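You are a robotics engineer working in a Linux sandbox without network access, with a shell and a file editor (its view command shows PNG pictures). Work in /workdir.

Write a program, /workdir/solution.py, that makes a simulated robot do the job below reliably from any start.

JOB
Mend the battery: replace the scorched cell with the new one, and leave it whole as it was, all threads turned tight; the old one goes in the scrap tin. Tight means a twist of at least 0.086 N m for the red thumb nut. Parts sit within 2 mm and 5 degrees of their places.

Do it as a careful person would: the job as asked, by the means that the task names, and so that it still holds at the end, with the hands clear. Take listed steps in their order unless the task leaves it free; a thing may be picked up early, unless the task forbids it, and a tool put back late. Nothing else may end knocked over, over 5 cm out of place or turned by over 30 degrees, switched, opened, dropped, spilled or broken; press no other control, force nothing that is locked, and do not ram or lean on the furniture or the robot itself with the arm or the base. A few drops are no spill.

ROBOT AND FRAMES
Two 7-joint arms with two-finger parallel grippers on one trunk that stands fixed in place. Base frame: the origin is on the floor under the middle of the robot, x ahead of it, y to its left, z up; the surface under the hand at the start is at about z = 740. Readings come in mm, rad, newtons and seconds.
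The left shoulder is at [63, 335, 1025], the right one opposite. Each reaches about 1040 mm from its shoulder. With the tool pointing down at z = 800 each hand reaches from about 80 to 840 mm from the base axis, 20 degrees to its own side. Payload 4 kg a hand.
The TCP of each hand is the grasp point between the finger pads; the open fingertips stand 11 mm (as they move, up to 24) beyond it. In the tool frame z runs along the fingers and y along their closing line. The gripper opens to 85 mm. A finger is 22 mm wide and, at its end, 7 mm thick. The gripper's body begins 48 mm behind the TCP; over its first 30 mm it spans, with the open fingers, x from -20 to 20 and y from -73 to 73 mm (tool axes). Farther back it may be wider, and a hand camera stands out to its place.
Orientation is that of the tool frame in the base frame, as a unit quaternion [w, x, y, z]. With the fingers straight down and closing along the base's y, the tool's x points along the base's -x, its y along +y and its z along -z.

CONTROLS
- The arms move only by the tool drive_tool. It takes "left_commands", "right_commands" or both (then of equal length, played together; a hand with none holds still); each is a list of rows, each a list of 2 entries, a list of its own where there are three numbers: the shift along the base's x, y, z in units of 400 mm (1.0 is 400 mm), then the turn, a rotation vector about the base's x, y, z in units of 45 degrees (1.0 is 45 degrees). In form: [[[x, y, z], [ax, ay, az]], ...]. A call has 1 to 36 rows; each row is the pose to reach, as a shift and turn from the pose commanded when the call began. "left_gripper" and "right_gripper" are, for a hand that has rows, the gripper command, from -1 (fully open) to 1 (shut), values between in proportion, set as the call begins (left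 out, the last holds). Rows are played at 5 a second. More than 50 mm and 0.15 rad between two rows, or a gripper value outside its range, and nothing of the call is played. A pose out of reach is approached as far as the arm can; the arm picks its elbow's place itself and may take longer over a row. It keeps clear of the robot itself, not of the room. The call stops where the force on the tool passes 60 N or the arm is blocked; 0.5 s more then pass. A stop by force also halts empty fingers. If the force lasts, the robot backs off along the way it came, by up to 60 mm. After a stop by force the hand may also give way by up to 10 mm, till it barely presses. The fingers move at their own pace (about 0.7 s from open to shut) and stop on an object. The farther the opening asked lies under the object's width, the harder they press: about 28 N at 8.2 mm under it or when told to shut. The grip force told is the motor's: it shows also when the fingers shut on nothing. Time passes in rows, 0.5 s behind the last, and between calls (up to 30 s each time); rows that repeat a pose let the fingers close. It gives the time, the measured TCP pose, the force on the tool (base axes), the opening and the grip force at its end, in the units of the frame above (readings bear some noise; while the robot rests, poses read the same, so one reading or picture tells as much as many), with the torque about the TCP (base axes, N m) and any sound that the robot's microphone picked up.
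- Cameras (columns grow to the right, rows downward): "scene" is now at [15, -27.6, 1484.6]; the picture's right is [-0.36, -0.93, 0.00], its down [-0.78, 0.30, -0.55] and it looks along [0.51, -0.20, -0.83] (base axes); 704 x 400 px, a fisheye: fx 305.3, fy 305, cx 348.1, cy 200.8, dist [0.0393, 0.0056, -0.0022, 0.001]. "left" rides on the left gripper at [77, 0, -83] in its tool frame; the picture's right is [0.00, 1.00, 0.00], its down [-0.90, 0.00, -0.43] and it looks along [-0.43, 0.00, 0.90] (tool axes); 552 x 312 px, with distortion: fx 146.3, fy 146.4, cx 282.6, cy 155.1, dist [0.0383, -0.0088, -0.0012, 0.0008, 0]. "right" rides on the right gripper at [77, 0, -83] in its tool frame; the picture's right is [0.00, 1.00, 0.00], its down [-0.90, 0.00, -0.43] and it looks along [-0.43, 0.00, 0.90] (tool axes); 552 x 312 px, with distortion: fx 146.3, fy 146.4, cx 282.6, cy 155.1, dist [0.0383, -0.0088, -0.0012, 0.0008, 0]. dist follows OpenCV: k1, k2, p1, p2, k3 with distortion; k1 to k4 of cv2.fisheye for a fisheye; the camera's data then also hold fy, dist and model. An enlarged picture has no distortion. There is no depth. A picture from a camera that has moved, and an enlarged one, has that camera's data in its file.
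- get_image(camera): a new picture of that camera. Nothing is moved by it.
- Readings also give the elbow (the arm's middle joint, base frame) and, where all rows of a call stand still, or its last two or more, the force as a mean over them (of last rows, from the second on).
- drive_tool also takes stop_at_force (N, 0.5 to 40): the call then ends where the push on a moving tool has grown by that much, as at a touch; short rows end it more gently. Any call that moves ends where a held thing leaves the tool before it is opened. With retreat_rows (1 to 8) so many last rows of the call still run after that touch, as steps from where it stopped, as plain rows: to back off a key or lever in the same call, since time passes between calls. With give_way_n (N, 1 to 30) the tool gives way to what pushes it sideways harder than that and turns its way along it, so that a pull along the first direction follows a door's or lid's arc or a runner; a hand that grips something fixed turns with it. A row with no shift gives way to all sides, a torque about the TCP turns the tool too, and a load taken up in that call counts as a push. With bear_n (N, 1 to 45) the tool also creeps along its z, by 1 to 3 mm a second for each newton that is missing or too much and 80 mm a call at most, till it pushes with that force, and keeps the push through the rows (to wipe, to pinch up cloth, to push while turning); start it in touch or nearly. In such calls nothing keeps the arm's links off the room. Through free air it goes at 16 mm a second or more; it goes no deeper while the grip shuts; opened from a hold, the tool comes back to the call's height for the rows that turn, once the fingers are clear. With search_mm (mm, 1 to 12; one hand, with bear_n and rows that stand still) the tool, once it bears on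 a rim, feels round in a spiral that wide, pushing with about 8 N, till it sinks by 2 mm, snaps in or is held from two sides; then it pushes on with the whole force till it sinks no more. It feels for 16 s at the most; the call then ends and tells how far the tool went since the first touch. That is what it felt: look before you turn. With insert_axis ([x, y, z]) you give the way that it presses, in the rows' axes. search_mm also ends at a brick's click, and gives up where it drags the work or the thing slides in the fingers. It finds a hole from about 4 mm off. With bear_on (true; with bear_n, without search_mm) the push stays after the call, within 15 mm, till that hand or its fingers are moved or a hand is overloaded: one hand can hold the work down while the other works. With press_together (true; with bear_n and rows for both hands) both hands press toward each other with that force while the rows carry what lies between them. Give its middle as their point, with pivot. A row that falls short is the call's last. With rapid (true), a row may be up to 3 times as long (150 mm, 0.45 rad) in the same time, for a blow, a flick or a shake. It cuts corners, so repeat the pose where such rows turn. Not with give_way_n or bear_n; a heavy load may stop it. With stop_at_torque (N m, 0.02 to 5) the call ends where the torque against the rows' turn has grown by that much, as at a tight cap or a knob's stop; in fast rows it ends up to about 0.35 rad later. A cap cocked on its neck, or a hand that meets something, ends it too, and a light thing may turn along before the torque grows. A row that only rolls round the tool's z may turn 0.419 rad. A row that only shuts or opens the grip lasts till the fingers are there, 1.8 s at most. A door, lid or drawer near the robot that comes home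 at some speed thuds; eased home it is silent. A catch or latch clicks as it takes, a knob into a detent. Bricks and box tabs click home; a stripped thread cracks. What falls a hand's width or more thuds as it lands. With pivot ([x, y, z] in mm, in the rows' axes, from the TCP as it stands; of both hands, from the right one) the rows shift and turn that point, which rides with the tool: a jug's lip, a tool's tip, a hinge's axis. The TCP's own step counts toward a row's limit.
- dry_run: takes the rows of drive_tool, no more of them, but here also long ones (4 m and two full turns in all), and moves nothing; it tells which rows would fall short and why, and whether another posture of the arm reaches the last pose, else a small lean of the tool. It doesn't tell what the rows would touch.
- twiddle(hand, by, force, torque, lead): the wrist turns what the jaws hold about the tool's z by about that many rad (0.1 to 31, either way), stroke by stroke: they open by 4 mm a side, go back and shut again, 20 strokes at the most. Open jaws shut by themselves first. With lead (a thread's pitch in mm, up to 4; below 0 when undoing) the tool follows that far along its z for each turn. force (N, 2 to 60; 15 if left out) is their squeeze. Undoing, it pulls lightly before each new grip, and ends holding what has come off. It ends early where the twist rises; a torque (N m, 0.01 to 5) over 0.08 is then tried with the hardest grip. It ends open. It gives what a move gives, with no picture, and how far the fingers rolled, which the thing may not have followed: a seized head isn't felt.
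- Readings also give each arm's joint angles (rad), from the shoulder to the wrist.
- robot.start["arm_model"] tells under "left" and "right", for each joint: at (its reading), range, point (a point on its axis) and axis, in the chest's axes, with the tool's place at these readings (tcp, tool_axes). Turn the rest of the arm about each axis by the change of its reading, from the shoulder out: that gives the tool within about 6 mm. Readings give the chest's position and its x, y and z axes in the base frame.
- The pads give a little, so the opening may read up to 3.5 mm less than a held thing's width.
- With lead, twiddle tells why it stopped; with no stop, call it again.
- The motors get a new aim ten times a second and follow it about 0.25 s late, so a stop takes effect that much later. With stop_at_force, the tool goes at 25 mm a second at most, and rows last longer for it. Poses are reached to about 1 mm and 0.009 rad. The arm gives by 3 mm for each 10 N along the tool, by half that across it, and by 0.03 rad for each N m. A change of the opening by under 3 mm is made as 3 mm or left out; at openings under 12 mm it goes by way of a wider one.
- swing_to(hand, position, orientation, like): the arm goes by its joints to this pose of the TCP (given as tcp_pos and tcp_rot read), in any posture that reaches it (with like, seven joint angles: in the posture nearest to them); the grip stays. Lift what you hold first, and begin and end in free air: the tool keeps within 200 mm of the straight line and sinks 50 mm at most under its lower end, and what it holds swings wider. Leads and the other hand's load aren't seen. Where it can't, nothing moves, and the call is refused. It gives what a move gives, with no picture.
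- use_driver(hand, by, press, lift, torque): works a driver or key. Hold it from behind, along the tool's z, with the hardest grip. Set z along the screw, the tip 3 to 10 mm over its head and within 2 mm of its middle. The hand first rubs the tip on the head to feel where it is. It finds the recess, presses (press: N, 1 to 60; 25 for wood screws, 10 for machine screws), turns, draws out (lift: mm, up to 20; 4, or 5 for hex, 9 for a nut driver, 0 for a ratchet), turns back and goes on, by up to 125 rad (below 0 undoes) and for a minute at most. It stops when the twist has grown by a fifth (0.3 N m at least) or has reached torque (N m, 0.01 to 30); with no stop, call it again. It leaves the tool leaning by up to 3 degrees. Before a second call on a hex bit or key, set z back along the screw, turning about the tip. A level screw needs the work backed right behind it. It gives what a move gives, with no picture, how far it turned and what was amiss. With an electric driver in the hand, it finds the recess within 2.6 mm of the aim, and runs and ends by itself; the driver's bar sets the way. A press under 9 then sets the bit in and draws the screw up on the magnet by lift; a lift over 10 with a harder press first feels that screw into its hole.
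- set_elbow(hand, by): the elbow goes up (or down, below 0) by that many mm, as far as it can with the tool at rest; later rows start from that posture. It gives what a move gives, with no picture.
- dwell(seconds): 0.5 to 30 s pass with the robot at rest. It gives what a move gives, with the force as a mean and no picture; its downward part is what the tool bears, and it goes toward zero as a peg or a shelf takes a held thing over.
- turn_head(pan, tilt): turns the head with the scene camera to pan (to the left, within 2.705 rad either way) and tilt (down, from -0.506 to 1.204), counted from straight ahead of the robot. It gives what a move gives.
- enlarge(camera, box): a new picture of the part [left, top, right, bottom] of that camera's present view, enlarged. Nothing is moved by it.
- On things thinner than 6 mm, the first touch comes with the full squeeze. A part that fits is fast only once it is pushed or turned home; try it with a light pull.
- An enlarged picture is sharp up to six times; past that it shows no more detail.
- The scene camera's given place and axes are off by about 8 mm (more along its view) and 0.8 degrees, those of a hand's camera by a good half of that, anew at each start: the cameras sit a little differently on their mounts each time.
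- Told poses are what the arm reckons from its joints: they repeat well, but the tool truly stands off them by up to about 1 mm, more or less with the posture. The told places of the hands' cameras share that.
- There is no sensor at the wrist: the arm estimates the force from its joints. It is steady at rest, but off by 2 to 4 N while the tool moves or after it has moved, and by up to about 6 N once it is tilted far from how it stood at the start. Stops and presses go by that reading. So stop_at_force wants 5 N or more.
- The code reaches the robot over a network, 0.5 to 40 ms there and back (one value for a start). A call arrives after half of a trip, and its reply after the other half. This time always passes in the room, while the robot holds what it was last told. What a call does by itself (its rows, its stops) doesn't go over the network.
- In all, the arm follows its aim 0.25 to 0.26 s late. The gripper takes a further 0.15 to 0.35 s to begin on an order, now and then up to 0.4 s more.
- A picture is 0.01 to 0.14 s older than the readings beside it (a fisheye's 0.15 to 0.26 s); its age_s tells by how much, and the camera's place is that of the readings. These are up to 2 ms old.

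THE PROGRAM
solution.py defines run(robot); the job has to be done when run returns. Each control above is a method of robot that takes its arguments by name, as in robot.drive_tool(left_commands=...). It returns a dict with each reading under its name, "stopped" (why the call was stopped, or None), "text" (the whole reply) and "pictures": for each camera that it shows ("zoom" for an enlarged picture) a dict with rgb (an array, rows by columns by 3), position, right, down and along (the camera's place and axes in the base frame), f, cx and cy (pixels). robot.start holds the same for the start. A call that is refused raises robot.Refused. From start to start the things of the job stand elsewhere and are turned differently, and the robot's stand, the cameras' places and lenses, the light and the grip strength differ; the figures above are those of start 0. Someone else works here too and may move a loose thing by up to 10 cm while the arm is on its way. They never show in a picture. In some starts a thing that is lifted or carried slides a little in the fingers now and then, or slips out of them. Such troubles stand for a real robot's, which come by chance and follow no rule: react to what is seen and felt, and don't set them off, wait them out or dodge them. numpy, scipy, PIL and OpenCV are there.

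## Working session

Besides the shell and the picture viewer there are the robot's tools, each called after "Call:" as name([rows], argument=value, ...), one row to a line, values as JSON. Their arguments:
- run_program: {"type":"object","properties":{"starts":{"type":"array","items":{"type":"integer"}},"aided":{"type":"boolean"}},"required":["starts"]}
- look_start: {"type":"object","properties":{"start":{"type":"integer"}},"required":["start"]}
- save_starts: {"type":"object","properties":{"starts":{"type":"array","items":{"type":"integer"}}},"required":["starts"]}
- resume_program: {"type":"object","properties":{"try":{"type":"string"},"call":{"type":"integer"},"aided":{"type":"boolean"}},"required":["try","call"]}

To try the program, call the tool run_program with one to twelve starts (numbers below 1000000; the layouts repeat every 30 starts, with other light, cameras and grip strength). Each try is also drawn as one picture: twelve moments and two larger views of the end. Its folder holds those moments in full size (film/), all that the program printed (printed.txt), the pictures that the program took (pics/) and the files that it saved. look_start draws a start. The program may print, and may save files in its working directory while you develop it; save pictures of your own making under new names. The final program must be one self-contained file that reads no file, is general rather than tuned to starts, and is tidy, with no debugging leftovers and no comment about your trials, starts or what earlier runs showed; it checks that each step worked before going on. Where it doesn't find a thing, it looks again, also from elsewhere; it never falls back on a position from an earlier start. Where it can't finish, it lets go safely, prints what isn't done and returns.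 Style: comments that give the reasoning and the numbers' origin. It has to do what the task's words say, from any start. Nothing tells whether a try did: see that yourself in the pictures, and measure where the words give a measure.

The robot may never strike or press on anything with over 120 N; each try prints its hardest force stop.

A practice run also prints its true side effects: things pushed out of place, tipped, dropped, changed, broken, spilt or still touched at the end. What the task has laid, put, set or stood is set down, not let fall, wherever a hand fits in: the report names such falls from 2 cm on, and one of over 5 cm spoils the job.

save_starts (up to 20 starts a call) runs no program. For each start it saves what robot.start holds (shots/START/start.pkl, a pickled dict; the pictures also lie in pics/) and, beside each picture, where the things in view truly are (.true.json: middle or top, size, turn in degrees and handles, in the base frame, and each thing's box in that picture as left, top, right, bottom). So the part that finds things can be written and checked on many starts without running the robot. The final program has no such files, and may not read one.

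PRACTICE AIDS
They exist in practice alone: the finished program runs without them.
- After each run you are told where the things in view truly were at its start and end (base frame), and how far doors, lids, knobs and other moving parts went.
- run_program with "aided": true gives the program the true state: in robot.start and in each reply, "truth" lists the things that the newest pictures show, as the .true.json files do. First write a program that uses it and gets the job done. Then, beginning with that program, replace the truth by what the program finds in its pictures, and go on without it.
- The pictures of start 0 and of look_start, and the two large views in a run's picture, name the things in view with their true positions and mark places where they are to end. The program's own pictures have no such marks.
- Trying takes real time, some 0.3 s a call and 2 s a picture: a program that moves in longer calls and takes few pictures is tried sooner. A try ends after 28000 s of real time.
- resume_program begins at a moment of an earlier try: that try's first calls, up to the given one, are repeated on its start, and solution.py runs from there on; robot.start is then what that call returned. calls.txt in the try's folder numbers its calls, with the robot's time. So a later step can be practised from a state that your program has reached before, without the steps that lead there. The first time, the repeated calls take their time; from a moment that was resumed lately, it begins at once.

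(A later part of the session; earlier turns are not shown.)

```bash
cd /workdir && cat src/b_see.py
```

```text
# ---------------------------------------------------------------- seeing

def colours(rgb):
    """Colour classes of pixels. Differences are taken per unit of brightness, so shade does not
    matter; each bound lies between what the parts and their surroundings give in any light."""
    r, g, b = rgb[..., 0], rgb[..., 1], rgb[..., 2]
    total = r + g + b + 30
    green = g - np.maximum(r, b) > 0.015 * total
    blue = (b - r > 0.05 * total) & (g > r) & ~green
    warm = r - g > 0.14 * total
    red = (r - g > 0.25 * total) & (g - b < 0.22 * (r - b))
    grey = ~(green | blue | warm)
    white = grey & (total > 330)
    return dict(green=green, blue=blue, warm=warm, red=red, grey=grey, white=white,
                cell=blue | red, burnt=warm | (grey & (total < 230)), labelled=warm | white)


class Part:
    """A part: the convex body that the camera sees, its colour class, and whether it is lighter
    (shade 1) or darker (-1) than other things of that class. `grip` is the height of the TCP over
    its origin, `width` its width between the fingers, `room` the rectangles it needs to be parked."""

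    def __init__(self, name, points, colour, shade=0, top=0.0, foot=0.0, grip=0.0, width=0.0, room=()):
        self.name, self.points, self.colour, self.shade = name, points, colour, shade
        self.top, self.foot, self.grip, self.width, self.room = top, foot, grip, width, room
        self.size = np.ptp(points, axis=0)
        self.middle = (points.max(0) + points.min(0)) / 2

    def hand(self, pose):
        """The tool's pose for the usual grip: x along the part's x, fingers closing along its y."""
        return pose * Pose([0, 0, self.grip], np.diag([1.0, -1.0, -1.0]))

    def levelled(self, pose):
        """How a leaning part will hang once upright fingers have shut on it; the hand has no room to
        lean with it. On a leaning lid the fingertips, 14 from its middle, stay clear of the raised side."""
        hold, higher = 0.7 * self.top, 14 * np.radians(pose.tilt) * (self is LID)
        return Pose.flat(*pose([0, 0, hold]) + (higher - hold) * UP, pose.yaw)


# Origins lie in the middle of the underside; a cell's is its centre, with x toward the red + end.
# The grip heights keep the fingertips (24.3 beyond the TCP) 1.5 to 3.7 over what the part rests on.
ROD = prism(18.4, 18.4, 63.5, 9.2)[:, [2, 0, 1]] - [31.75, 0, 0]        # a cell without its 1.5 long + pole
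KNURL = prism(21.7, 21.7, 7.8, 10.85) + [0, 0, 4]       # the nut's disc stands on a 4 high collar
SHANK = np.vstack([prism(3.2, 3.2, 0, 1.6),             # what shines of a stud: its flat tip (the origin)
                   prism(5.1, 5.1, 3.8, 2.55) - [0, 0, 7.3]])       # and the thread down to the lid
BOARD = Part("board", prism(300, 360, 0), "green")
CASE = Part("case", prism(150, 84, 33), "labelled", top=44)      # orange, with a white label
STUD = Part("stud", SHANK, "grey", shade=1)
TIN = Part("scrap tin", prism(100, 60, 22, 8), "grey", top=22)
LID = Part("lid", prism(150, 84, 4), "grey", shade=-1, top=28, grip=32, width=14, room=[(150, 84)])
BAR = Part("clamp bar", prism(138, 14, 8), "grey", shade=1, top=8, grip=26, width=14, room=[(138, 14), (24, 42)])
NUTS = [Part(name, KNURL, "warm", top=12, grip=25.8, width=21.5, room=[(30, 48)])
        for name in ("left nut", "right nut")]
NEW_CELL, OLD_CELL = CELLS = [Part(name, ROD, colour, top=9, foot=-9, grip=19, width=18.3, room=[(95, 42)])
                              for name, colour in (("new cell", "cell"), ("scorched cell", "burnt"))]


class View:
    """An undistorted picture of the hand camera, with the tool's pose at the time."""

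    def __init__(self, picture, tool, opening, mount):
        self.rgb = cv2.GaussianBlur(picture["rgb"].astype(np.float32), (0, 0), 0.8)
        self.told = Pose(picture["position"], np.array([picture[k] for k in ("right", "down", "along")]).T)
        self.f, self.centre = picture["f"], np.array([picture["cx"], picture["cy"]])
        self.tool, self.opening = tool, opening
        self.hiding = []            # point sets of bodies that stand in front, such as a held part
        self.remount(mount)

    def remount(self, mount):
        """Correct the camera's told pose by its error on the mount (shift and turn, tool axes)."""
        axes = self.tool.axes
        self.camera = Pose(self.told.at + axes @ mount[:3], turned(axes @ mount[3:]) @ self.told.axes)

    def project(self, points):
        seen = (points - self.camera.at) @ self.camera.axes
        return seen[..., :2] / np.maximum(seen[..., 2:], 1.0) * self.f + self.centre

    def depth(self, points):
        return (points - self.camera.at) @ self.camera.axes[:, 2]

    def open_part(self, margin):
        """Mask of the pixels that neither the gripper nor a held part covers."""
        mask = np.ones(self.rgb.shape[:2], np.float32)
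        body = box((-40, 20 + margin), (-75, 75), (-70, -46 + margin))
        for block in [self.tool(b) for b in finger_blocks(self.opening, margin) + [body]] + self.hiding:
            cv2.fillConvexPoly(mask, cv2.convexHull(self.project(block).round().astype(np.int32)), 0)
        return mask

    def sample(self, image, pixels):
        pixels = pixels.astype(np.float32)
        return cv2.remap(image, pixels[..., 0], pixels[..., 1], cv2.INTER_LINEAR, borderValue=0)

    def along_top(self, cell, start, end):
        """Colours on a strip along the top of a cell, between two places on its axis."""
        strip = box(np.linspace(start, end, 12), (-4, -2, 0, 2, 4), (8,))
        return self.sample(self.rgb, self.project(cell(strip))[None])[0]

    def red_end_first(self, cell):
        """The cell's pose, turned so that x points to its red cap, the last 10 of the + end."""
        back, front = (self.along_top(cell, end - 3, end + 3) for end in (-27.5, 27.5))
        redness = [np.median((rgb[:, 0] - rgb[:, 1]) / (rgb.sum(1) + 30)) for rgb in (back, front)]
        return cell if redness[1] > redness[0] else cell * HALF_TURN


def outline(view, points):
    """Points on the outline of a convex body, about 120 in all, with their outward directions."""
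    pixels = view.project(points)
    order = cv2.convexHull(pixels.astype(np.float32), returnPoints=False)[:, 0]
    ahead = np.roll(order, -1)
    sides = pixels[ahead] - pixels[order]
    lengths = np.linalg.norm(sides, axis=1)
    ends = np.cumsum(lengths)
    way = (np.arange(120) + 0.5) / 120 * ends[-1]
    side = np.searchsorted(ends, way)
    back = ((ends[side] - way) / lengths[side])[:, None]
    on_body = points[ahead[side]] * (1 - back) + points[order[side]] * back
    normals = sides[side][:, ::-1] * [1, -1] / lengths[side][:, None]
    normals *= np.sign(np.sum(normals * (view.project(on_body) - pixels.mean(0)), axis=1))[:, None]
    return on_body, normals


def find_edges(view, part, pose, span, margin):
    """Look across the part's expected outline, `span` to either side, for the steepest step from
    its colour to another. Gives the outline points that have one (part frame), their outward
    directions, the pixels found, and how many outline points were in plain view."""
    points, normals = outline(view, pose(part.points))
    pixels = view.project(points)
    half = int(np.clip(span * view.f / np.median(view.depth(points)), 2, 60)) + 3
    steps = np.arange(-half, half + 1)
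    lines = pixels[:, None] + steps[None, :, None] * normals[:, None]
    rgb = view.sample(view.rgb, lines)
    free = view.sample(view.open_part(margin), lines) > 0.99
    inside = colours(rgb)[part.colour]
    light = np.log(rgb.sum(2) + 30)
    shaded = part.shade * (light[:, :-4] - light[:, 4:]) > 0.15       # the lid against the table in shadow
    leaves = inside[:, :-4] & (~inside[:, 4:] | shaded)
    slope = np.linalg.norm(rgb[:, 2:] - rgb[:, :-2], axis=2)[:, 1:-1]
    plain = free[:, :-4] & free[:, 4:]
    peak = (slope >= np.roll(slope, 1, 1)) & (slope >= np.roll(slope, -1, 1))
    score = (slope * (peak & plain & leaves))[:, 1:-1]
    best = score.argmax(1) + 1
    row = np.arange(len(points))
    left, top, right = slope[row, best - 1], slope[row, best], slope[row, best + 1]
    offset = steps[best + 2] + (left - right) / np.minimum(2 * (left - 2 * top + right), -1e-6)
    visible = plain[:, half - 2]
    found = visible & (score.max(1) > 6)        # grain alone gives steps of 2 to 4 grey levels
    return (pose.inverse()(points[found]), normals[found],
            (pixels + offset[:, None] * normals)[found], visible.sum())


def misfit(view, pose, edges):
    """Distances in mm between the posed outline and the edges found."""
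    local, normals, pixels, _ = edges
    points = pose(local)
    return np.sum((view.project(points) - pixels) * normals, axis=1) * view.depth(points) / view.f


def nudged(pose, step):
    return pose * Pose(step[:3], turned(np.radians(step[3:])))


# How far a pose may stray from its first guess: along and about the part's x, y, z (0: not at all).
FLAT = (30, 30, 0, 0, 0, 30)
LYING = (30, 30, 10, 0, 10, 30)
FALLEN = (30, 30, 10, 10, 10, 30)
SLID = (0, 1, 10, 0, 0, 0)
GRIPPED = (10, 1, 10, 0, 10, 1)     # flat pads leave it free to slide and swing between them


def matches(part, pose, view, play=0.0):
    """The points of the part's outline (part frame) that lie on an edge, and how many are in view."""
    edges = find_edges(view, part, pose, 1.2 + play, 1.5)
    return edges[0][np.abs(misfit(view, pose, edges)) < 0.4 + play + 0.7 * view.depth(pose.at) / view.f], edges[3]


def agreement(part, pose, views, play=0.0):
    """The share of the part's visible outline that lies on an edge in the views."""
    found = [matches(part, pose, view, play) for view in views]
    return sum(len(hits) for hits, _ in found) / max(sum(count for _, count in found), 30 * len(views))


def end_shows(part, pose, view):
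    """Whether an end of the part is where the pose has it: its sides alone agree all along its length."""
    return part in NUTS or np.sum(np.abs(matches(part, pose, view)[0][:, 0]) > part.size[0] / 2 - 2.5) >= 4


def settle(part, guess, views, slack, span):
    """Move a pose until the part's outline lies on the edges in the views, looking for them first
    within `span` and then ever closer. Gives the pose and its agreement."""
    slack = np.array(slack, float) * [1, 1, 1, 1, 1, part not in (STUD, *NUTS)]     # a round one shows no turn
    free = slack > 0
    step = np.zeros(6)
    for width in [span, span] + [w for w in (5.0, 2.5, 1.2) if w < span] + [1.2]:
        edges = [find_edges(v, part, nudged(guess, step), width, 1.5) for v in views]

        def residuals(values):
            step[free] = values
            pose = nudged(guess, step)
            # The guess weighs as much as one edge point that is good to 0.5 mm.
            return np.concatenate([misfit(v, pose, e) for v, e in zip(views, edges)]
                                  + [0.5 * values / slack[free]])

        step[free] = least_squares(residuals, step[free], loss="cauchy", f_scale=width / 4, max_nfev=12).x
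    pose = nudged(guess, step)
    return pose, agreement(part, pose, views)


def best(fits):
    return max(fits, key=lambda found: found[1])


def fit(part, guess, views, slack, span):
    """A part's pose near a guess, and its agreement. A wide look may catch a stronger edge nearby,
    such as the label's, so a poor fit is tried again with a narrower one."""
    found = settle(part, guess, views, slack, span)
    return best([found, fit(part, guess, views, slack, span / 2)]) if found[1] < 0.7 and span > 2.5 else found


def fit_fallen(part, guess, views):
    """A fallen part may lie on the board, the tin, the case or its studs, and the lid may lean
    on them; the fit is begun at each such height along the first line of sight."""
    sight = guess.at - views[0].camera.at
    starts = [Pose(guess.at + sight / sight[2] * (BOARD_Z + height - part.foot - guess.at[2]),
                   about(UP, guess.yaw) @ about([1, 0, 0], lean))
              for height in (0, 15, 30, 45) for lean in ((0, -25, 25) if part is LID else (0,))]
    return best(settle(part, start, views, LYING if part in CELLS else FALLEN, 14) for start in [guess] + starts)


def fit_mount(views, lid):
    """The camera's error on its mount, from views of the closed case taken with the hand turned,
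    shifted and raised: only the true mount lets one lid and its two nuts explain them all."""
    def bodies(values):
        pose = nudged(lid, [values[6], values[7], 0, 0, 0, values[8]])
        return [(LID, pose)] + [(NUTS[i], pose * Pose.flat(*values[9 + 2 * i:11 + 2 * i] + [stud, 0], 4, 0))
                                for i, stud in enumerate(STUDS)]

    def mount(values):
        return np.r_[values[:3], np.radians(values[3:6])]

    def errors(values):
        for view in views:
            view.remount(mount(values))
        return np.concatenate([misfit(view, pose, e) * (1 if part is LID else 0.5)
                               for view, found in zip(views, edges) for (part, pose), e in zip(bodies(values), found)])

    def residuals(values):
        # Cauchy's loss for the edges alone; the mount is told to be off by some 5 mm and 0.5 degrees.
        error, scale = errors(values), width / 4
        return np.r_[np.sign(error) * scale * np.sqrt(np.log1p((error / scale) ** 2)),
                     values * 0.5 / ([5] * 3 + [0.5] * 3 + [30] * 3 + [1] * 4)]

    values = np.zeros(13)
    for width in (14.0, 9.0, 5.0, 2.5, 1.2):
        edges = [[find_edges(v, part, pose, width, 1 + width / 2) for part, pose in bodies(values)] for v in views]
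        values = least_squares(residuals, values, max_nfev=15).x
        error = np.median(np.abs(errors(values)))
    return mount(values), bodies(values)[0][1], error
```

```bash
cd /workdir && cat src/d_arm.py; cat dev/rep.py; cat dev/tw.py dev/caseyaw.py dev/tr.sh
```

```text
# ---------------------------------------------------------------- moving and looking

SHOULDERS = dict(left=np.array([63, 335, 1025]), right=np.array([63, -335, 1025]))


def bearing(pose):
    """Heading of a place from the right shoulder."""
    x, y, _ = pose.at - SHOULDERS["right"]
    return np.degrees(np.arctan2(y, x))


def spare_reach(side, tool):
    """The wrist is 310 behind the TCP, and stays between 245 and 730 from the shoulder."""
    away = np.linalg.norm(tool([0, 0, -310]) - SHOULDERS[side])
    return min(730 - away, away - 245)


def wind(tool):
    """How far the right wrist is wound from the middle of its range (about 175 either way)."""
    return wrap(tool.yaw - bearing(tool) - 154)


def wound(pose, z, degrees):
    """The tool straight down over a place, with the wrist wound that far."""
    return hand_down(*pose.at[:2], z, bearing(pose) + 154 + degrees)


class Arm:
    """One arm: its latest readings, and moves to poses in the base frame."""

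    def __init__(self, robot, side):
        self.robot, self.side = robot, side
        self.holds = None           # width of what is carried
        self.note(robot.start)

    def note(self, reply):
        def reading(name):
            return reply[self.side + "_" + name]

        self.pose = Pose(reading("tcp_pos"), Rotation.from_quat(np.roll(reading("tcp_rot"), -1)).as_matrix())
        self.opening, self.joints, self.elbow = reading("grip_width"), reading("joint angles"), reading("elbow")
        self.force, self.stopped = np.linalg.norm(reading("wrist_force")), reply.get("stopped") or ""
        if self.holds and self.opening < self.holds - 5:
            self.holds = None
            raise Trouble("it slipped out of the fingers")

    def call(self, control, **arguments):
        self.note(getattr(self.robot, control)(hand=self.side, **arguments))

    def play(self, rows, opening=None, **options):
        """Rows of (shift, rotation vector in rad). The last is repeated, for the arm to settle."""
        options[self.side + "_commands"] = [[(shift / 400).tolist(), (turn / (np.pi / 4)).tolist()]
                                            for shift, turn in rows + rows[-1:]]
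        if opening is not None:
            options[self.side + "_gripper"] = float(np.clip(1 - 2 * opening / 85, -1, 1))
        self.note(self.robot.drive_tool(**options))

    def fingers(self, opening):
        self.holds = None
        self.play([(np.zeros(3), np.zeros(3))], opening)

    def roll(self, degrees, rise=0.0):
        """Turn about the vertical. Faster than 0.2 rad a row, the arm would swing its elbow."""
        shares = np.linspace(0, 1, int(abs(np.radians(degrees)) / 0.2) + 2)[1:]
        self.play([(share * rise * UP, share * np.radians(degrees) * UP) for share in shares])

    def turn_to(self, goal):
        """The turn about the vertical that leads to a pose; the right wrist goes the way it can."""
        if self.side == "left":
            return wrap(goal.yaw - self.pose.yaw)
        joint = np.degrees(self.joints[6])
        now = joint + wrap(wind(self.pose) - joint)
        return wind(goal) - now + bearing(goal) - bearing(self.pose)

    def way(self, goal, stride=35.0):
        """Poses on the straight way to a goal, at most `stride` and 0.14 rad apart."""
        shift, turn = goal.at - self.pose.at, self.turn_to(goal)
        lean = Rotation.from_matrix(about(UP, -turn) @ goal.axes @ self.pose.axes.T).as_rotvec()
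        count = int(max(np.linalg.norm(shift) / stride, (abs(np.radians(turn)) + np.linalg.norm(lean)) / 0.14)) + 1
        return [Pose(self.pose.at + share * shift, about(UP, share * turn) @ turned(share * lean) @ self.pose.axes)
                for share in np.linspace(0, 1, count + 1)[1:]]

    def move(self, goal, opening=None, stride=35.0, **options):
        """Go straight to a pose, in calls of 21 rows, which keeps each call's turn under a half."""
        start, poses = self.pose, self.way(goal, stride)
        while poses:
            batch, poses = poses[:21], poses[21:]
            self.play([(pose.at - start.at, Rotation.from_matrix(pose.axes @ start.axes.T).as_rotvec())
                       for pose in batch], opening, **options)
            start = batch[-1]
            if self.stopped:
                return

    def swing(self, goal, like):
        """Go by the joints, which may change the arm's posture."""
        self.call("swing_to", position=goal.at.tolist(), like=list(like),
                  orientation=np.roll(Rotation.from_matrix(goal.axes).as_quat(), 1).tolist())

    def go(self, goal, opening=None):
        """A move through free air, which has to arrive. If it is held up, the hand goes back."""
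        start = self.pose
        for _ in range(2):
            self.move(goal, opening)
            if np.linalg.norm(goal.at - self.pose.at) < 5 and abs(wrap(goal.yaw - self.pose.yaw)) < 5:
                return
            if self.stopped or self.force > 12:     # twice what the estimate may be off
                break
        reason = self.stopped or "it is held up or out of reach"
        self.move(start)
        raise Trouble(f"the {self.side} hand did not arrive: {reason}")

    def feel(self, goal, stride=2.0, guard=9.0, way=-UP):
        """A slow move that ends at a touch; True if nothing was in the way. The force is only
        estimated, so a stop counts when the next try gets no farther."""
        for _ in range(6):
            before = self.pose.at
            self.move(goal, stride=stride, stop_at_force=guard)
            short = (goal.at - self.pose.at) @ way
            if not self.stopped:
                if short > 2:       # the arm is soft and gave before the force was reached: unload it
                    self.move(self.pose.shifted(-short * way))
                return short <= 2
            if np.linalg.norm(self.pose.at - before) < 1:
                break
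        return False


class Eye:
    """The right hand's camera."""

    def __init__(self, robot, arm):
        self.robot, self.arm = robot, arm
        self.mount = np.zeros(6)
        self.lens = View(robot.get_image(camera="right")["pictures"]["right"], arm.pose, arm.opening, self.mount)
        self.in_tool = arm.pose.inverse() * self.lens.told

    def look(self, points=None, margin=0.0):
        """An enlarged picture of some points and a margin round them, or of all there is to see."""
        size = np.array(self.lens.rgb.shape[1::-1])
        low, high = np.zeros(2), size
        if points is not None:
            self.lens.camera = self.arm.pose * self.in_tool
            pixels = self.lens.project(points)
            pad = 6 + margin * self.lens.f / np.median(self.lens.depth(points))
            low = np.clip(pixels.min(0) - pad, 0, size - 52)        # 52 rows are enlarged six times
            high = np.clip(pixels.max(0) + pad, low + 52, size)
        picture = self.robot.enlarge(camera="right", box=[int(edge) for edge in (*low, *high)])["pictures"]["zoom"]
        return View(picture, self.arm.pose, self.arm.opening, self.mount)
import pickle, sys, time, glob, json, re, os
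for _f in sorted(glob.glob('/workdir/src/[a-c]_*.py')): exec(open(_f).read())
np.set_printoptions(precision=2,suppress=True,linewidth=200)
ALL={p.name:p for p in (BOARD,CASE,STUD,TIN,LID,BAR,*NUTS,*CELLS)}
_M={}
def picfile(run,call):
    if run not in _M:
        calls=[int(l.split()[0]) for l in open(f'/workdir/runs/{run}/calls.txt') if l.split() and l.split()[-1] in('enlarge','get_image')]
        files=sorted((f for f in glob.glob(f'/workdir/runs/{run}/pics/*.png') if not os.path.basename(f).startswith('000')),key=lambda f:int(os.path.basename(f).split('_')[0]))
        _M[run]=dict(zip(calls[::-1],files[::-1]))
    return _M[run][call]
def view(run,rec):
    call,at,axes,opening,mount,hiding=rec
    f=picfile(run,call); p=json.load(open(f[:-3]+'json')); p['rgb']=cv2.imread(f)[:,:,::-1]
    v=View(p,Pose(at,axes),opening,mount); v.hiding=hiding; v.call=call; return v
def fits(pattern,part,test=lambda d:True):
    for f in sorted(glob.glob(f'/workdir/runs/{pattern}/fits.pkl')):
        run=f.split('/')[-2]
        for d in pickle.load(open(f,'rb')):
            if part in d['part'] and test(d):
                yield dict(d,run=run,part=ALL[d['part']],guess=Pose(*d['guess']),pose=Pose(*d['pose']),views=[view(run,r) for r in d['views']])
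def draw(v,items,text='',margin=1.5):
    im=v.rgb[:,:,::-1].clip(0,255).astype(np.uint8).copy()
    m=v.open_part(margin); cs,_=cv2.findContours((m<.5).astype(np.uint8),cv2.RETR_LIST,cv2.CHAIN_APPROX_NONE); cv2.drawContours(im,cs,-1,(255,0,255),1)
    for part,pose in items:
        e=find_edges(v,part,pose,1.2,margin)
        for u in v.project(outline(v,pose(part.points))[0]): cv2.circle(im,tuple(int(a) for a in u.round()),1,(255,255,0),-1)
        for u in e[2]: cv2.circle(im,tuple(int(a) for a in u.round()),1,(0,255,255),-1)
    cv2.putText(im,text,(3,16),cv2.FONT_HERSHEY_SIMPLEX,0.55,(0,255,255),1)
    return im
def mont(ims,cols,scale=1,out='/workdir/v/a.png'):
    ims=[cv2.resize(cv2.resize(i,(552,312)),None,fx=scale,fy=scale,interpolation=cv2.INTER_AREA) for i in ims]
    while len(ims)%cols: ims.append(np.zeros_like(ims[0]))
    cv2.imwrite(out,np.vstack([np.hstack(ims[i:i+cols]) for i in range(0,len(ims),cols)]))
def show(F,cols=3,scale=0.85):
    mont([draw(d['views'][0],[(d['part'],d['pose'])],'%s %d q%.2f'%(d['run'],d['views'][0].call,d['q'])) for d in F],cols,scale)
_T={}
def truth(run,call,name,near=None):
    """latest truth entry logged up to the picture's call"""
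    if run not in _T:
        rows=[];T=None;n=0
        for l in open(f'/workdir/runs/{run}/log.txt'):
            if l.startswith('     T '): rows.append([None,[e.split() for e in l[7:].strip().split('; ') if e]])
            m=re.match(r' *(\d+) \d+s ',l) or re.match(r' +fit .*?\[(?:\d+, )*(\d+)\]',l)
            if m:
                for r in rows[::-1]:
                    if r[0] is not None: break
                    r[0]=int(m.group(1))
        _T[run]=rows
    best=None
    for n,es in _T[run]:
        if n is None or n>call: break
        c=[np.array([float(e[1]),float(e[2]),float(e[3]),float(e[4][1:]),float(e[5][1:])]) for e in es if e[0]==name]
        if c: best=min(c,key=lambda a:0 if near is None else np.linalg.norm(a[:2]-near[:2]))
    return best
def view_at(run,call):
    """a view rebuilt from the log alone"""
    f=picfile(run,call); p=json.load(open(f[:-3]+'json')); p['rgb']=cv2.imread(f)[:,:,::-1]
    cam=Pose(p['position'],np.array([p[k] for k in('right','down','along')]).T)
    st=pickle.load(open(sorted(glob.glob(f'/workdir/runs/{run}/state*.pkl'),key=os.path.getmtime)[-1],'rb'))
    if not np.any(st['mount']): st=pickle.load(open(f'/workdir/runs/{run}/state2.pkl','rb'))
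    p0=json.load(open(f'/workdir/runs/{run}/pics/000_right.json')); w=85
    a=np.radians(25.6); 
    for l in open(f'/workdir/runs/{run}/log.txt'):
        m=re.match(r' *(\d+) \d+s r \w+ (\S+) (\S+) (\S+) y(\S+) .* w(\S+) F',l)
        if m and int(m.group(1))<call: x,y,z,yaw,w=map(float,m.groups()[1:])
    v=View(p,hand_down(x,y,z,yaw),w,np.array(st['mount'])); v.call=call; return v
def logged(pattern,test):
    for f in sorted(glob.glob(f'/workdir/runs/{pattern}/log.txt')):
        run=f.split('/')[-2]; prev=None
        for l in open(f):
            m=re.match(r' +fit (.*?) \[(.*?)\] (\S+) (\S+) (\S+) y(\S+) t(\S+) .* q(\S+)',l)
            if m:
                d=dict(run=run,part=ALL[m.group(1)],calls=eval('['+m.group(2)+']'),pose=Pose.flat(*map(float,m.groups()[2:6])),tilt=float(m.group(7)),q=float(m.group(8)),prev=prev)
                prev=dict(d,prev=None)
                if test(d): yield d
SHORT={'left nut':'nut','right nut':'nut','clamp bar':'bar','scrap tin':'tin','new cell':'cell','scorched cell':'old','lid':'lid','case':'case'}
import re,sys,glob,numpy as np
def wrap(a): return (a+180)%360-180
for f in sorted(glob.glob('/workdir/runs/%s/log.txt'%sys.argv[1])):
    rows=[];T=None;prevT=None;lastz=None
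    for l in open(f):
        if l.startswith('     T '):
            T=[e.split() for e in l[7:].strip().split('; ') if e]
        m=re.match(r' *(\d+) \d+s r (\w+) (\S+) (\S+) (\S+) y(\S+)',l)
        if m:
            p=np.array([float(m.group(3)),float(m.group(4))]); z=float(m.group(5))
            def get(T,n):
                c=[e for e in T if e[0]==n]
                if not c: return np.nan
                e=min(c,key=lambda e:np.hypot(float(e[1])-p[0],float(e[2])-p[1])); return float(e[4][1:])
            if m.group(2)=='twidd':
                r=re.search(r'rolled: (\S+?)\'.*strokes: (\d+)',l)
                dc=wrap(get(T,'case')-get(prevT,'case'))
                rows.append('r%.0f/%s n%.0f c%.0f dz%.1f%s'%(np.degrees(float(r.group(1))),r.group(2),-wrap(get(T,'nut')-get(prevT,'nut')-dc+90)+90,-dc,z-lastz,'*' if 'rose to' in l else '?' if 'STOP' in l else ''))
            prevT=T; lastz=z
        if l.startswith('====') and rows:
            k=next((i for i,r in enumerate(rows) if '*' in r),len(rows))
            print(f.split('/')[-2][-3:],' | '.join(rows[max(k-2,0):])); rows=[]
import re,sys,glob
for f in sorted(glob.glob('/workdir/runs/%s/log.txt'%sys.argv[1])):
    out=[];y=None;pos=None
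    for l in open(f):
        if l.startswith('====') and y is not None: out.append('%s:%d'%(l.split()[1],y-y0))
        m=re.search(r'T .*?case (-?\d+) (-?\d+) \d+ y(-?\d+)',l)
        if m:
            if y is None: y0=int(m.group(3)); p0=(int(m.group(1)),int(m.group(2)))
            y=int(m.group(3)); pos=(int(m.group(1)),int(m.group(2)))
    if y is not None: print(f.split('/')[-2],' '.join(out),'end',y-y0,(pos[0]-p0[0],pos[1]-p0[1]))
#!/bin/bash
# tr.sh run n-th-trouble before after   (T=regex keeps those truth entries)
f=/tmp/log_$1.txt
python3 - "$1" "$T" > $f <<'P'
import sys,re
last=None
for l in open(f'/workdir/runs/{sys.argv[1]}/log.txt'):
    l=l.rstrip()
    if l.startswith('     T '):
        if not sys.argv[2]: continue
        e='; '.join(x for x in l[7:].split('; ') if re.match(sys.argv[2],x))
        if e and e!=last: print('     T',e)
        last=e; continue
    l=re.sub(r'stopped in row \d+ \(\w+ hand\): ','',l); l=re.sub(r'; the commanded pose[^\[]*','',l); l=re.sub(r'\["left joints allow.*','',l); l=l.replace(' drive ',' ')
    print(re.sub(r' +',' ',l))
P
if [[ "$2" =~ ^[0-9]+$ ]]; then l=$(grep -n '!!!!' $f | sed -n "${2}p" | cut -d: -f1); else l=$(grep -n -- "$2" $f | sed -n "${N:-1}p" | cut -d: -f1); fi
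sed -n "$((l>${3:-12}?l-${3:-12}:1)),$((l+${4:-0}))p" $f | cut -c1-${W:-150}
```

```bash
cd /workdir && cat dev/wrap.py dev/build.py; ls; ls runs 2>/dev/null | tail -15
```

```text
# ================================================================ development logging only
import pickle as _pk, time as _time, traceback as _tb
np.set_printoptions(precision=1, suppress=True, linewidth=200)
_LOG = open('log.txt', 'w', buffering=1)
def _log(*a): print(*a, file=_LOG)
_S = dict(n=RESUME['call'] if RESUME else 0, truth={}, fits=[], t=0, seen={})
_ALL = {p.name: p for p in (BOARD, CASE, STUD, TIN, LID, BAR, *NUTS, *CELLS)}
_TRUE = {'case': 'battery case', 'lid': 'battery case lid', 'clamp bar': 'white clamp bar', 'scrap tin': 'scrap tin', 'new cell': 'cell',
         'scorched cell': 'scorched cell', 'left nut': 'red thumb nut', 'right nut': 'red thumb nut', 'board': 'green kit board'}
def _P(p): return '%.1f %.1f %.1f y%.1f t%.1f' % (*p.at, p.yaw, p.tilt)
class _Proxy:
    def __init__(s, r): s._r = r; s.start = r.start; s.Refused = r.Refused
    def __getattr__(s, name):
        def call(**kw):
            _S['n'] += 1
            try: r = getattr(s._r, name)(**kw)
            except s.Refused as e:
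                _log('!!!! REFUSED', _S['n'], name, e); _S['n'] -= 1; raise
            if r.get('truth'):
                _S['truth'] = [t for t in r['truth'] if 'centre' in t and t['name'] in _TRUE.values()]
                _log('     T', '; '.join('%s %d %d %d y%d t%d' % (t['name'].split()[-1] if t['name'] != 'scorched cell' else 'old', *t['centre'], t['yaw'], t['tilt']) for t in _S['truth'] if 'board' not in t['name']))
            if 'right_tcp_pos' in r:
                h = kw.get('hand') or ('left' if 'left_commands' in kw else 'right')
                p = Pose(r[h + '_tcp_pos'], Rotation.from_quat(np.roll(r[h + '_tcp_rot'], -1)).as_matrix())
                extra = [l[:110] for l in r['text'].split('\n') if not l.startswith(('left_', 'right_', 'chest', 'head', 'time', 'right joints', 'left joints', 'stopped'))]
                _S['t'] = r['time']
                _log('%4d' % _S['n'], '%.0fs' % r['time'], h[0], name[:5], _P(p), 'w%.1f' % r[h + '_grip_width'], 'F', np.array(r[h + '_wrist_force']), 'j7 %.0f' % np.degrees(r[h + '_joint angles'][6]),
                     'ey %.0f' % r[h + '_elbow'][1], 'g%s' % kw['stop_at_force'] if 'stop_at_force' in kw else '', ('STOP ' + r['stopped'].replace('the force on the tool changed by as much as was asked', 'force')[:100]) if r['stopped'] else '', extra or '')
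            return r
        return call
_look0 = Eye.look
def _look(self, *a, **k):
    v = _look0(self, *a, **k); v.call = _S['n']; v.mount0 = self.mount; return v
Eye.look = _look
_fit0 = fit
def fit(part, guess, views, slack, span):
    _S['deep'] = _S.get('deep', 0) + 1
    try: pose, q = _fit0(part, guess, views, slack, span)
    finally: _S['deep'] -= 1
    if _S['deep']: return pose, q
    d = guess.inverse() * pose
    _log('     fit', part.name, [v.call for v in views], _P(pose), 'd', d.at, 'q%.2f' % q)
    _S['fits'].append(dict(part=part.name, guess=(guess.at, guess.axes), pose=(pose.at, pose.axes), q=q, slack=slack, span=span,
                           views=[(v.call, v.tool.at, v.tool.axes, v.opening, v.mount0, v.hiding) for v in views]))
    return pose, q
_ff0 = fit_fallen
def fit_fallen(part, guess, views):
    pose, q = _ff0(part, guess, views); _log('     fit', part.name, [v.call for v in views], _P(pose), 'fallen', 'q%.2f' % q); return pose, q
_fm0 = fit_mount
def fit_mount(views, lid):
    m, l, e = _fm0(views, lid); _log('     mount', m[:3], np.degrees(m[3:]), _P(l), 'err %.2f' % e, ['%.2f' % agreement(LID, l, [v]) for v in views]); return m, l, e
_ag0 = agreement
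def agreement(part, pose, views, play=0.0):
    q = _ag0(part, pose, views, play)
    if play: _log('     agree %.2f' % q)
    return q
def _trace(cls, name):
    f = getattr(cls, name)
    def g(self, *a, **k):
        _log('  >', name, *[x.name if isinstance(x, Part) else _P(x) if isinstance(x, Pose) else x for x in a])
        try: r = f(self, *a, **k)
        except Trouble as e:
            if not hasattr(e, 'told'): e.told = 1; _log('!!!! TROUBLE', _S['n'], name, e)
            raise
        if r is not None: _log('  <', name, _P(r) if isinstance(r, Pose) else r)
        if name == 'pick' and getattr(self, 'probe', None): _log('     PROBE', *self.probe); self.probe = None
        if name == 'lower': _log('     off', (self.right.pose * self.grasp).at - a[0].at)
        if name == 'check_grasp': _log('     grasp', self.grasp.at, np.degrees(Rotation.from_matrix(self.grasp.axes @ np.diag([1, -1, -1.])).as_rotvec()))
        return r
    setattr(cls, name, g)
for _n in 'survey find check_grasp pick lower parking put_down'.split(): _trace(Hands, _n)
for _n in 'undo unscrew thread_holds start_nut tighten find_slot brace lies_in_tin note_fall press_home check_seat'.split(): _trace(Job, _n)
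_steps0 = Job.steps
def _steps(self):
    out = []
    for i, (name, step) in enumerate(_steps0(self)):
        def g(i=i, name=name, step=step):
            attempt = self.attempt
            _log('====', i, name, 'attempt', attempt, 'call', _S['n'], 't', _S['t'])
            if not attempt:
                L = lambda p: (p.at.tolist(), p.axes.tolist())
                _pk.dump(dict(step=i, call=_S['n'], things={p.name: L(q) for p, q in self.things.items()}, fitted=[p.name for p in self.fitted],
                              slot=self.slot and L(self.slot), mount=self.eye.mount.tolist()), open('state%d.pkl' % i, 'wb'))
            try: step()
            except Trouble as e:
                if not hasattr(e, 'told'): _log('!!!! TROUBLE', _S['n'], name, e)
                raise
            finally: _pk.dump(_S['fits'], open('fits.pkl', 'wb'))
        out.append((name, g))
    if RESUME:
        self.things = {_ALL[n]: Pose(*q) for n, q in RESUME['things'].items()}; self.fitted = {_ALL[n] for n in RESUME['fitted']}
        self.slot = RESUME['slot'] and Pose(*RESUME['slot']); self.eye.mount = np.array(RESUME['mount']); self.survey()
        out = out[RESUME['step']:]
    return out[:UNTIL]
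Job.steps = _steps
_run0 = run
def run(robot):
    try: _run0(_Proxy(robot))
    except Exception:
        _log(_tb.format_exc()); raise
    finally: _pk.dump(_S['fits'], open('fits.pkl', 'wb'))

def force_slips(*plan):
    """plan: (part name, nth grip of it, mode, value): 'lift' mm over the grip height, or 'carry' share of the first long level move"""
    plan = list(plan); grips = {}; st = {}
    grip0, move0 = Hands.grip, Arm.move
    def grip(self, part, pose, width, *a):
        grip0(self, part, pose, width, *a); grips[part.name] = grips.get(part.name, 0) + 1
        st.clear()
        for p in plan:
            if p[0] == part.name and p[1] == grips[part.name]: st.update(p=p, z=self.right.pose.at[2])
    def move(self, goal, opening=None, stride=35.0, **o):
        if st and self.side == 'right' and self.holds:
            _, _, mode, v = st['p']; at = None
            if mode == 'lift' and goal.at[2] > st['z'] + v - 0.5: at = Pose([*goal.at[:2], st['z'] + v], goal.axes)
            if mode == 'carry' and apart(goal, self.pose) > 40:
                w = self.way(goal, 5); at = w[min(int(v * len(w)), len(w) - 1)]
            if at:
                st.clear(); move0(self, at, None, stride, **o); _log('#### FORCED SLIP', _S['n'])
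                w = self.opening; self.fingers(w + 4); self.fingers(0)
                raise Trouble("it slipped out of the fingers (forced)")
        move0(self, goal, opening, stride, **o)
    Hands.grip, Arm.move = grip, move

def slip_plans(*plans):
    """the plan is chosen by the start's head pan"""
    global run
    run1 = run
    def run(robot):
        k = int(abs(robot.start['right_tcp_pos'][0]) * 10 + abs(robot.start['right_tcp_pos'][1]) * 10) % len(plans)
        print('plan', k, plans[k]); force_slips(*plans[k]); run1(robot)
import sys, glob, pickle
# build.py [clean | dev [until] | resume RUN STEP [count]]
src=''.join(open(f).read().rstrip('\n')+'\n\n' for f in sorted(glob.glob('/workdir/src/*.py'))).rstrip('\n')+'\n'
mode=sys.argv[1]
if mode!='clean':
    res,until=None,99
    if mode=='dev' and len(sys.argv)>2: until=int(sys.argv[2])
    if mode=='resume':
        res=pickle.load(open(f'/workdir/runs/{sys.argv[2]}/state{sys.argv[3]}.pkl','rb')); print('call',res['call'])
        if len(sys.argv)>4: until=int(sys.argv[4])
    src+=f'\nRESUME={res!r}\nUNTIL={until}\n'+open('/workdir/dev/wrap.py').read()
open('/workdir/solution.py','w').write(src); compile(src,'s','exec')
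dev
pics
runs
shots
solution.py
src
start0
v
033_start125
033_start126
033_start127
033_start128
033_start129
034_start120
034_start130
034_start131
034_start132
034_start133
034_start134
034_start135
034_start136
034_start137
034_start138
```

```bash
cd /workdir && python3 dev/tw.py '034*'; python3 dev/caseyaw.py '034*'; python3 dev/caseyaw.py '033*'
```

```text
120 r175/2 n174 c1 dz-0.5 | r175/2 n175 c-0 dz-1.1 | r70/3 n79 c-0 dz0.2* | r1/2 n9 c-0 dz0.2*
120 r175/2 n175 c-0 dz-0.2 | r175/2 n175 c-0 dz-0.2 | r70/3 n80 c-0 dz-1.2* | r2/2 n6 c-0 dz-0.5*
130 r175/2 n175 c-0 dz-0.2 | r175/2 n175 c-0 dz-0.1 | r70/3 n79 c-0 dz-0.1* | r2/2 n8 c-0 dz0.0*
130 r175/2 n175 c-0 dz-0.3 | r175/2 n175 c-0 dz-0.6 | r70/3 n79 c-0 dz-0.1* | r2/2 n3 c-0 dz0.1*
131 r175/2 n174 c-0 dz-1.3 | r175/2 n174 c-0 dz-0.4 | r70/3 n80 c-0 dz-0.2* | r2/2 n9 c-0 dz0.3*
131 r175/2 n174 c1 dz-0.2 | r175/2 n176 c-1 dz-0.3 | r71/3 n83 c1 dz0.1* | r2/2 n3 c-1 dz-0.8*
132 r175/2 n176 c-0 dz-0.1 | r175/2 n174 c-0 dz0.0 | r70/3 n73 c-0 dz-0.4* | r2/2 n6 c-0 dz-0.1*
132 r175/2 n175 c-0 dz-0.3 | r175/2 n176 c-1 dz-0.1 | r70/3 n77 c-1 dz-0.3* | r1/2 n8 c-0 dz0.2*
134 r175/2 n175 c-0 dz-0.5 | r175/2 n174 c-0 dz-0.2 | r70/3 n78 c1 dz0.0* | r2/2 n8 c-0 dz0.2*
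134 r175/2 n176 c-0 dz-0.5 | r175/2 n174 c-0 dz-0.2 | r70/3 n74 c-0 dz0.1* | r1/2 n10 c-0 dz1.1*
135 r175/2 n175 c-0 dz-0.3 | r175/2 n176 c-0 dz-0.4 | r70/3 n91 c8 dz-0.2* | r1/2 n2 c-0 dz0.2*
135 r175/2 n175 c-0 dz-0.2 | r175/2 n174 c-0 dz-0.1 | r70/3 n85 c-0 dz0.0* | r1/2 n2 c-0 dz0.2*
136 r175/2 n175 c-0 dz-0.5 | r175/2 n174 c1 dz-0.1 | r70/3 n77 c-0 dz1.2* | r2/2 n6 c-1 dz0.1*
136 r175/2 n175 c-0 dz0.1 | r175/2 n174 c-0 dz-0.9 | r71/3 n80 c-0 dz-0.1* | r1/2 n11 c-0 dz0.3*
137 r175/2 n173 c-0 dz-0.1 | r175/2 n176 c-0 dz-0.3 | r70/3 n87 c4 dz-0.1* | r1/2 n4 c4 dz0.3*
137 r175/2 n175 c-0 dz-0.4 | r175/2 n174 c1 dz-0.4 | r70/3 n86 c-0 dz0.1* | r1/2 n6 c-1 dz0.1*
138 r175/2 n174 c1 dz-0.1 | r175/2 n175 c-0 dz-0.6 | r71/3 n75 c-0 dz-0.2* | r1/2 n12 c-0 dz0.2*
138 r175/2 n176 c-1 dz-0.2 | r175/2 n175 c-0 dz-0.3 | r70/3 n83 c1 dz0.3* | r0/2 n7 c-1 dz0.2*
034_start120 0:0 1:0 2:0 3:4 4:2 5:1 6:1 7:1 8:1 9:1 10:1 11:0 12:0 end 0 (-6, -5)
034_start130 0:0 1:0 2:0 3:3 4:2 5:2 6:2 7:2 8:2 9:2 10:2 11:2 11:2 12:1 end 1 (-11, 6)
034_start131 0:0 1:0 2:0 3:2 4:1 5:1 6:1 7:1 8:1 9:1 10:1 11:0 12:-1 end -1 (-8, 4)
034_start132 0:0 1:0 2:0 3:0 4:1 5:1 6:1 7:2 8:2 9:2 10:2 11:-1 12:1 end 1 (-7, -4)
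034_start133 0:0 1:0 2:0 3:-4 4:-1 5:-1 6:-1 7:-1 8:-1 9:-1 10:-1 10:-1 10:-1 10:-1 10:-1 end -1 (5, 4)
034_start134 0:0 1:0 2:0 3:2 4:2 5:2 6:2 7:2 8:2 9:2 10:2 11:0 12:-3 end -3 (0, -12)
034_start135 0:0 1:0 2:0 3:-2 4:-1 5:-1 6:-1 7:-1 8:-1 9:-1 10:-1 11:-10 12:-11 end -11 (-10, 13)
034_start136 0:0 1:0 2:0 3:-5 4:7 5:7 6:7 7:7 8:7 9:7 10:7 11:4 12:2 end 2 (3, -17)
034_start137 0:0 1:0 2:0 3:3 4:-1 5:-1 6:-1 7:-2 8:-1 9:-1 10:-1 10:-1 10:-1 11:-9 12:-15 end -15 (-23, 10)
034_start138 0:0 1:0 2:0 3:-1 4:1 5:1 6:1 7:1 8:1 9:1 10:1 11:0 12:0 end 0 (5, 9)
033_start120 0:0 1:0 2:0 3:6 4:5 4:5 5:5 6:5 7:5 8:5 9:5 10:5 10:5 10:5 10:5 10:5 end 5 (-10, -2)
033_start121 0:0 1:0 2:0 3:-2 4:0 5:1 6:1 7:0 8:0 9:0 10:0 11:-2 12:-3 end -3 (3, -1)
033_start122 0:0 1:0 2:0 3:0 4:2 5:2 6:2 7:5 8:5 9:5 10:5 11:6 12:3 end 3 (-4, 7)
033_start123 0:0 1:0 2:0 3:10 4:2 5:2 6:2 7:3 8:3 9:3 10:3 11:1 12:-3 end -3 (-17, -3)
033_start124 0:0 1:0 2:0 3:2 4:0 5:0 6:0 7:-1 8:-1 9:-1 10:-1 11:-4 12:-6 end -6 (-6, -11)
033_start125 0:0 1:0 2:0 3:-3 4:1 5:1 6:1 7:1 7:1 8:1 9:1 10:1 11:-1 12:0 end 0 (9, 12)
033_start126 0:0 1:0 2:0 3:-3 4:-3 5:-3 6:-3 7:1 8:1 9:1 10:1 11:1 12:0 end 0 (0, 21)
033_start127 0:0 1:0 2:0 3:3 4:0 5:0 6:0 7:1 8:0 9:0 10:0 11:1 12:-1 end -1 (-2, -3)
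033_start128 0:0 1:0 2:0 3:-5 4:3 5:3 6:3 7:3 8:2 9:2 10:2 11:1 12:4 end 4 (10, -5)
033_start129 0:0 1:0 2:0 3:1 4:3 5:3 6:3 7:2 8:2 8:2 8:2 9:2 10:2 11:3 12:0 end 0 (0, 12)
```

```bash
cd /workdir && grep -A22 -m1 '> put_down' runs/034_start135/log.txt | grep -v '     T ' | cut -c1-140; grep -m2 '< parking' runs/034_start135/log.txt; grep -n 'grasp ' runs/034_start135/log.txt
```

```text
  > put_down 466.0 -554.0 750.0 y-155.3 t0.0
  > lower 466.0 -554.0 750.0 y-155.3 t0.0
 122 205s r drive 465.7 -553.7 855.6 y126.7 t0.1 w21.3 F [-0.5  0.4  0.3] j7 -21 ey -436   
 123 208s r drive 465.6 -553.3 787.8 y126.8 t0.5 w21.3 F [-1.1  2.4 -0.7] j7 -21 ey -455 g9.0  
 124 210s r drive 465.5 -553.6 785.2 y126.8 t0.6 w21.3 F [-1.2  1.6 -0.1] j7 -21 ey -454 g9.0  
 125 211s r drive 465.6 -553.3 781.5 y126.7 t0.5 w21.3 F [-1.   1.9 -0.3] j7 -21 ey -457 g9.0  
 126 213s r drive 465.9 -553.4 775.6 y126.8 t0.3 w21.3 F [-0.7  1.6  0.2] j7 -21 ey -459 g9.0 STOP stopped in row 7 (right hand): force; the
 127 214s r drive 466.0 -553.5 775.6 y126.7 t0.1 w21.3 F [-0.6  1.5  0.1] j7 -21 ey -459 g9.0 STOP stopped in row 4 (right hand): force; the
  < lower -0.4121052855545031
     off [ 0.3  0.  -0.4]
 128 215s r drive 466.0 -553.5 775.6 y126.7 t0.1 w30.4 F [-0.5  1.4 -0.4] j7 -21 ey -458   
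 129 217s r drive 466.8 -553.3 856.0 y126.7 t0.1 w30.4 F [-0.1  0.4 -0.6] j7 -21 ey -434   
==== 3 take off the right nut attempt 0 call 129 t 216.6
  > survey
  < parking 466.0 -554.0 750.0 y-155.3 t0.0
  < parking 458.0 -464.0 750.0 y-126.5 t0.0
798:     grasp [ 0.6  0.  26.5] [ 0.1 -0.1 -0.1]
860:     grasp [ 0.2 -0.2 32.1] [-0.1 -0.1 -0. ]
925:     grasp [ 0.4 -0.5 24.9] [ 0.  -0.1 -0.1]
1101:     grasp [-0.1 -0.6 26.6] [-0.1 -0.  -0.2]
```

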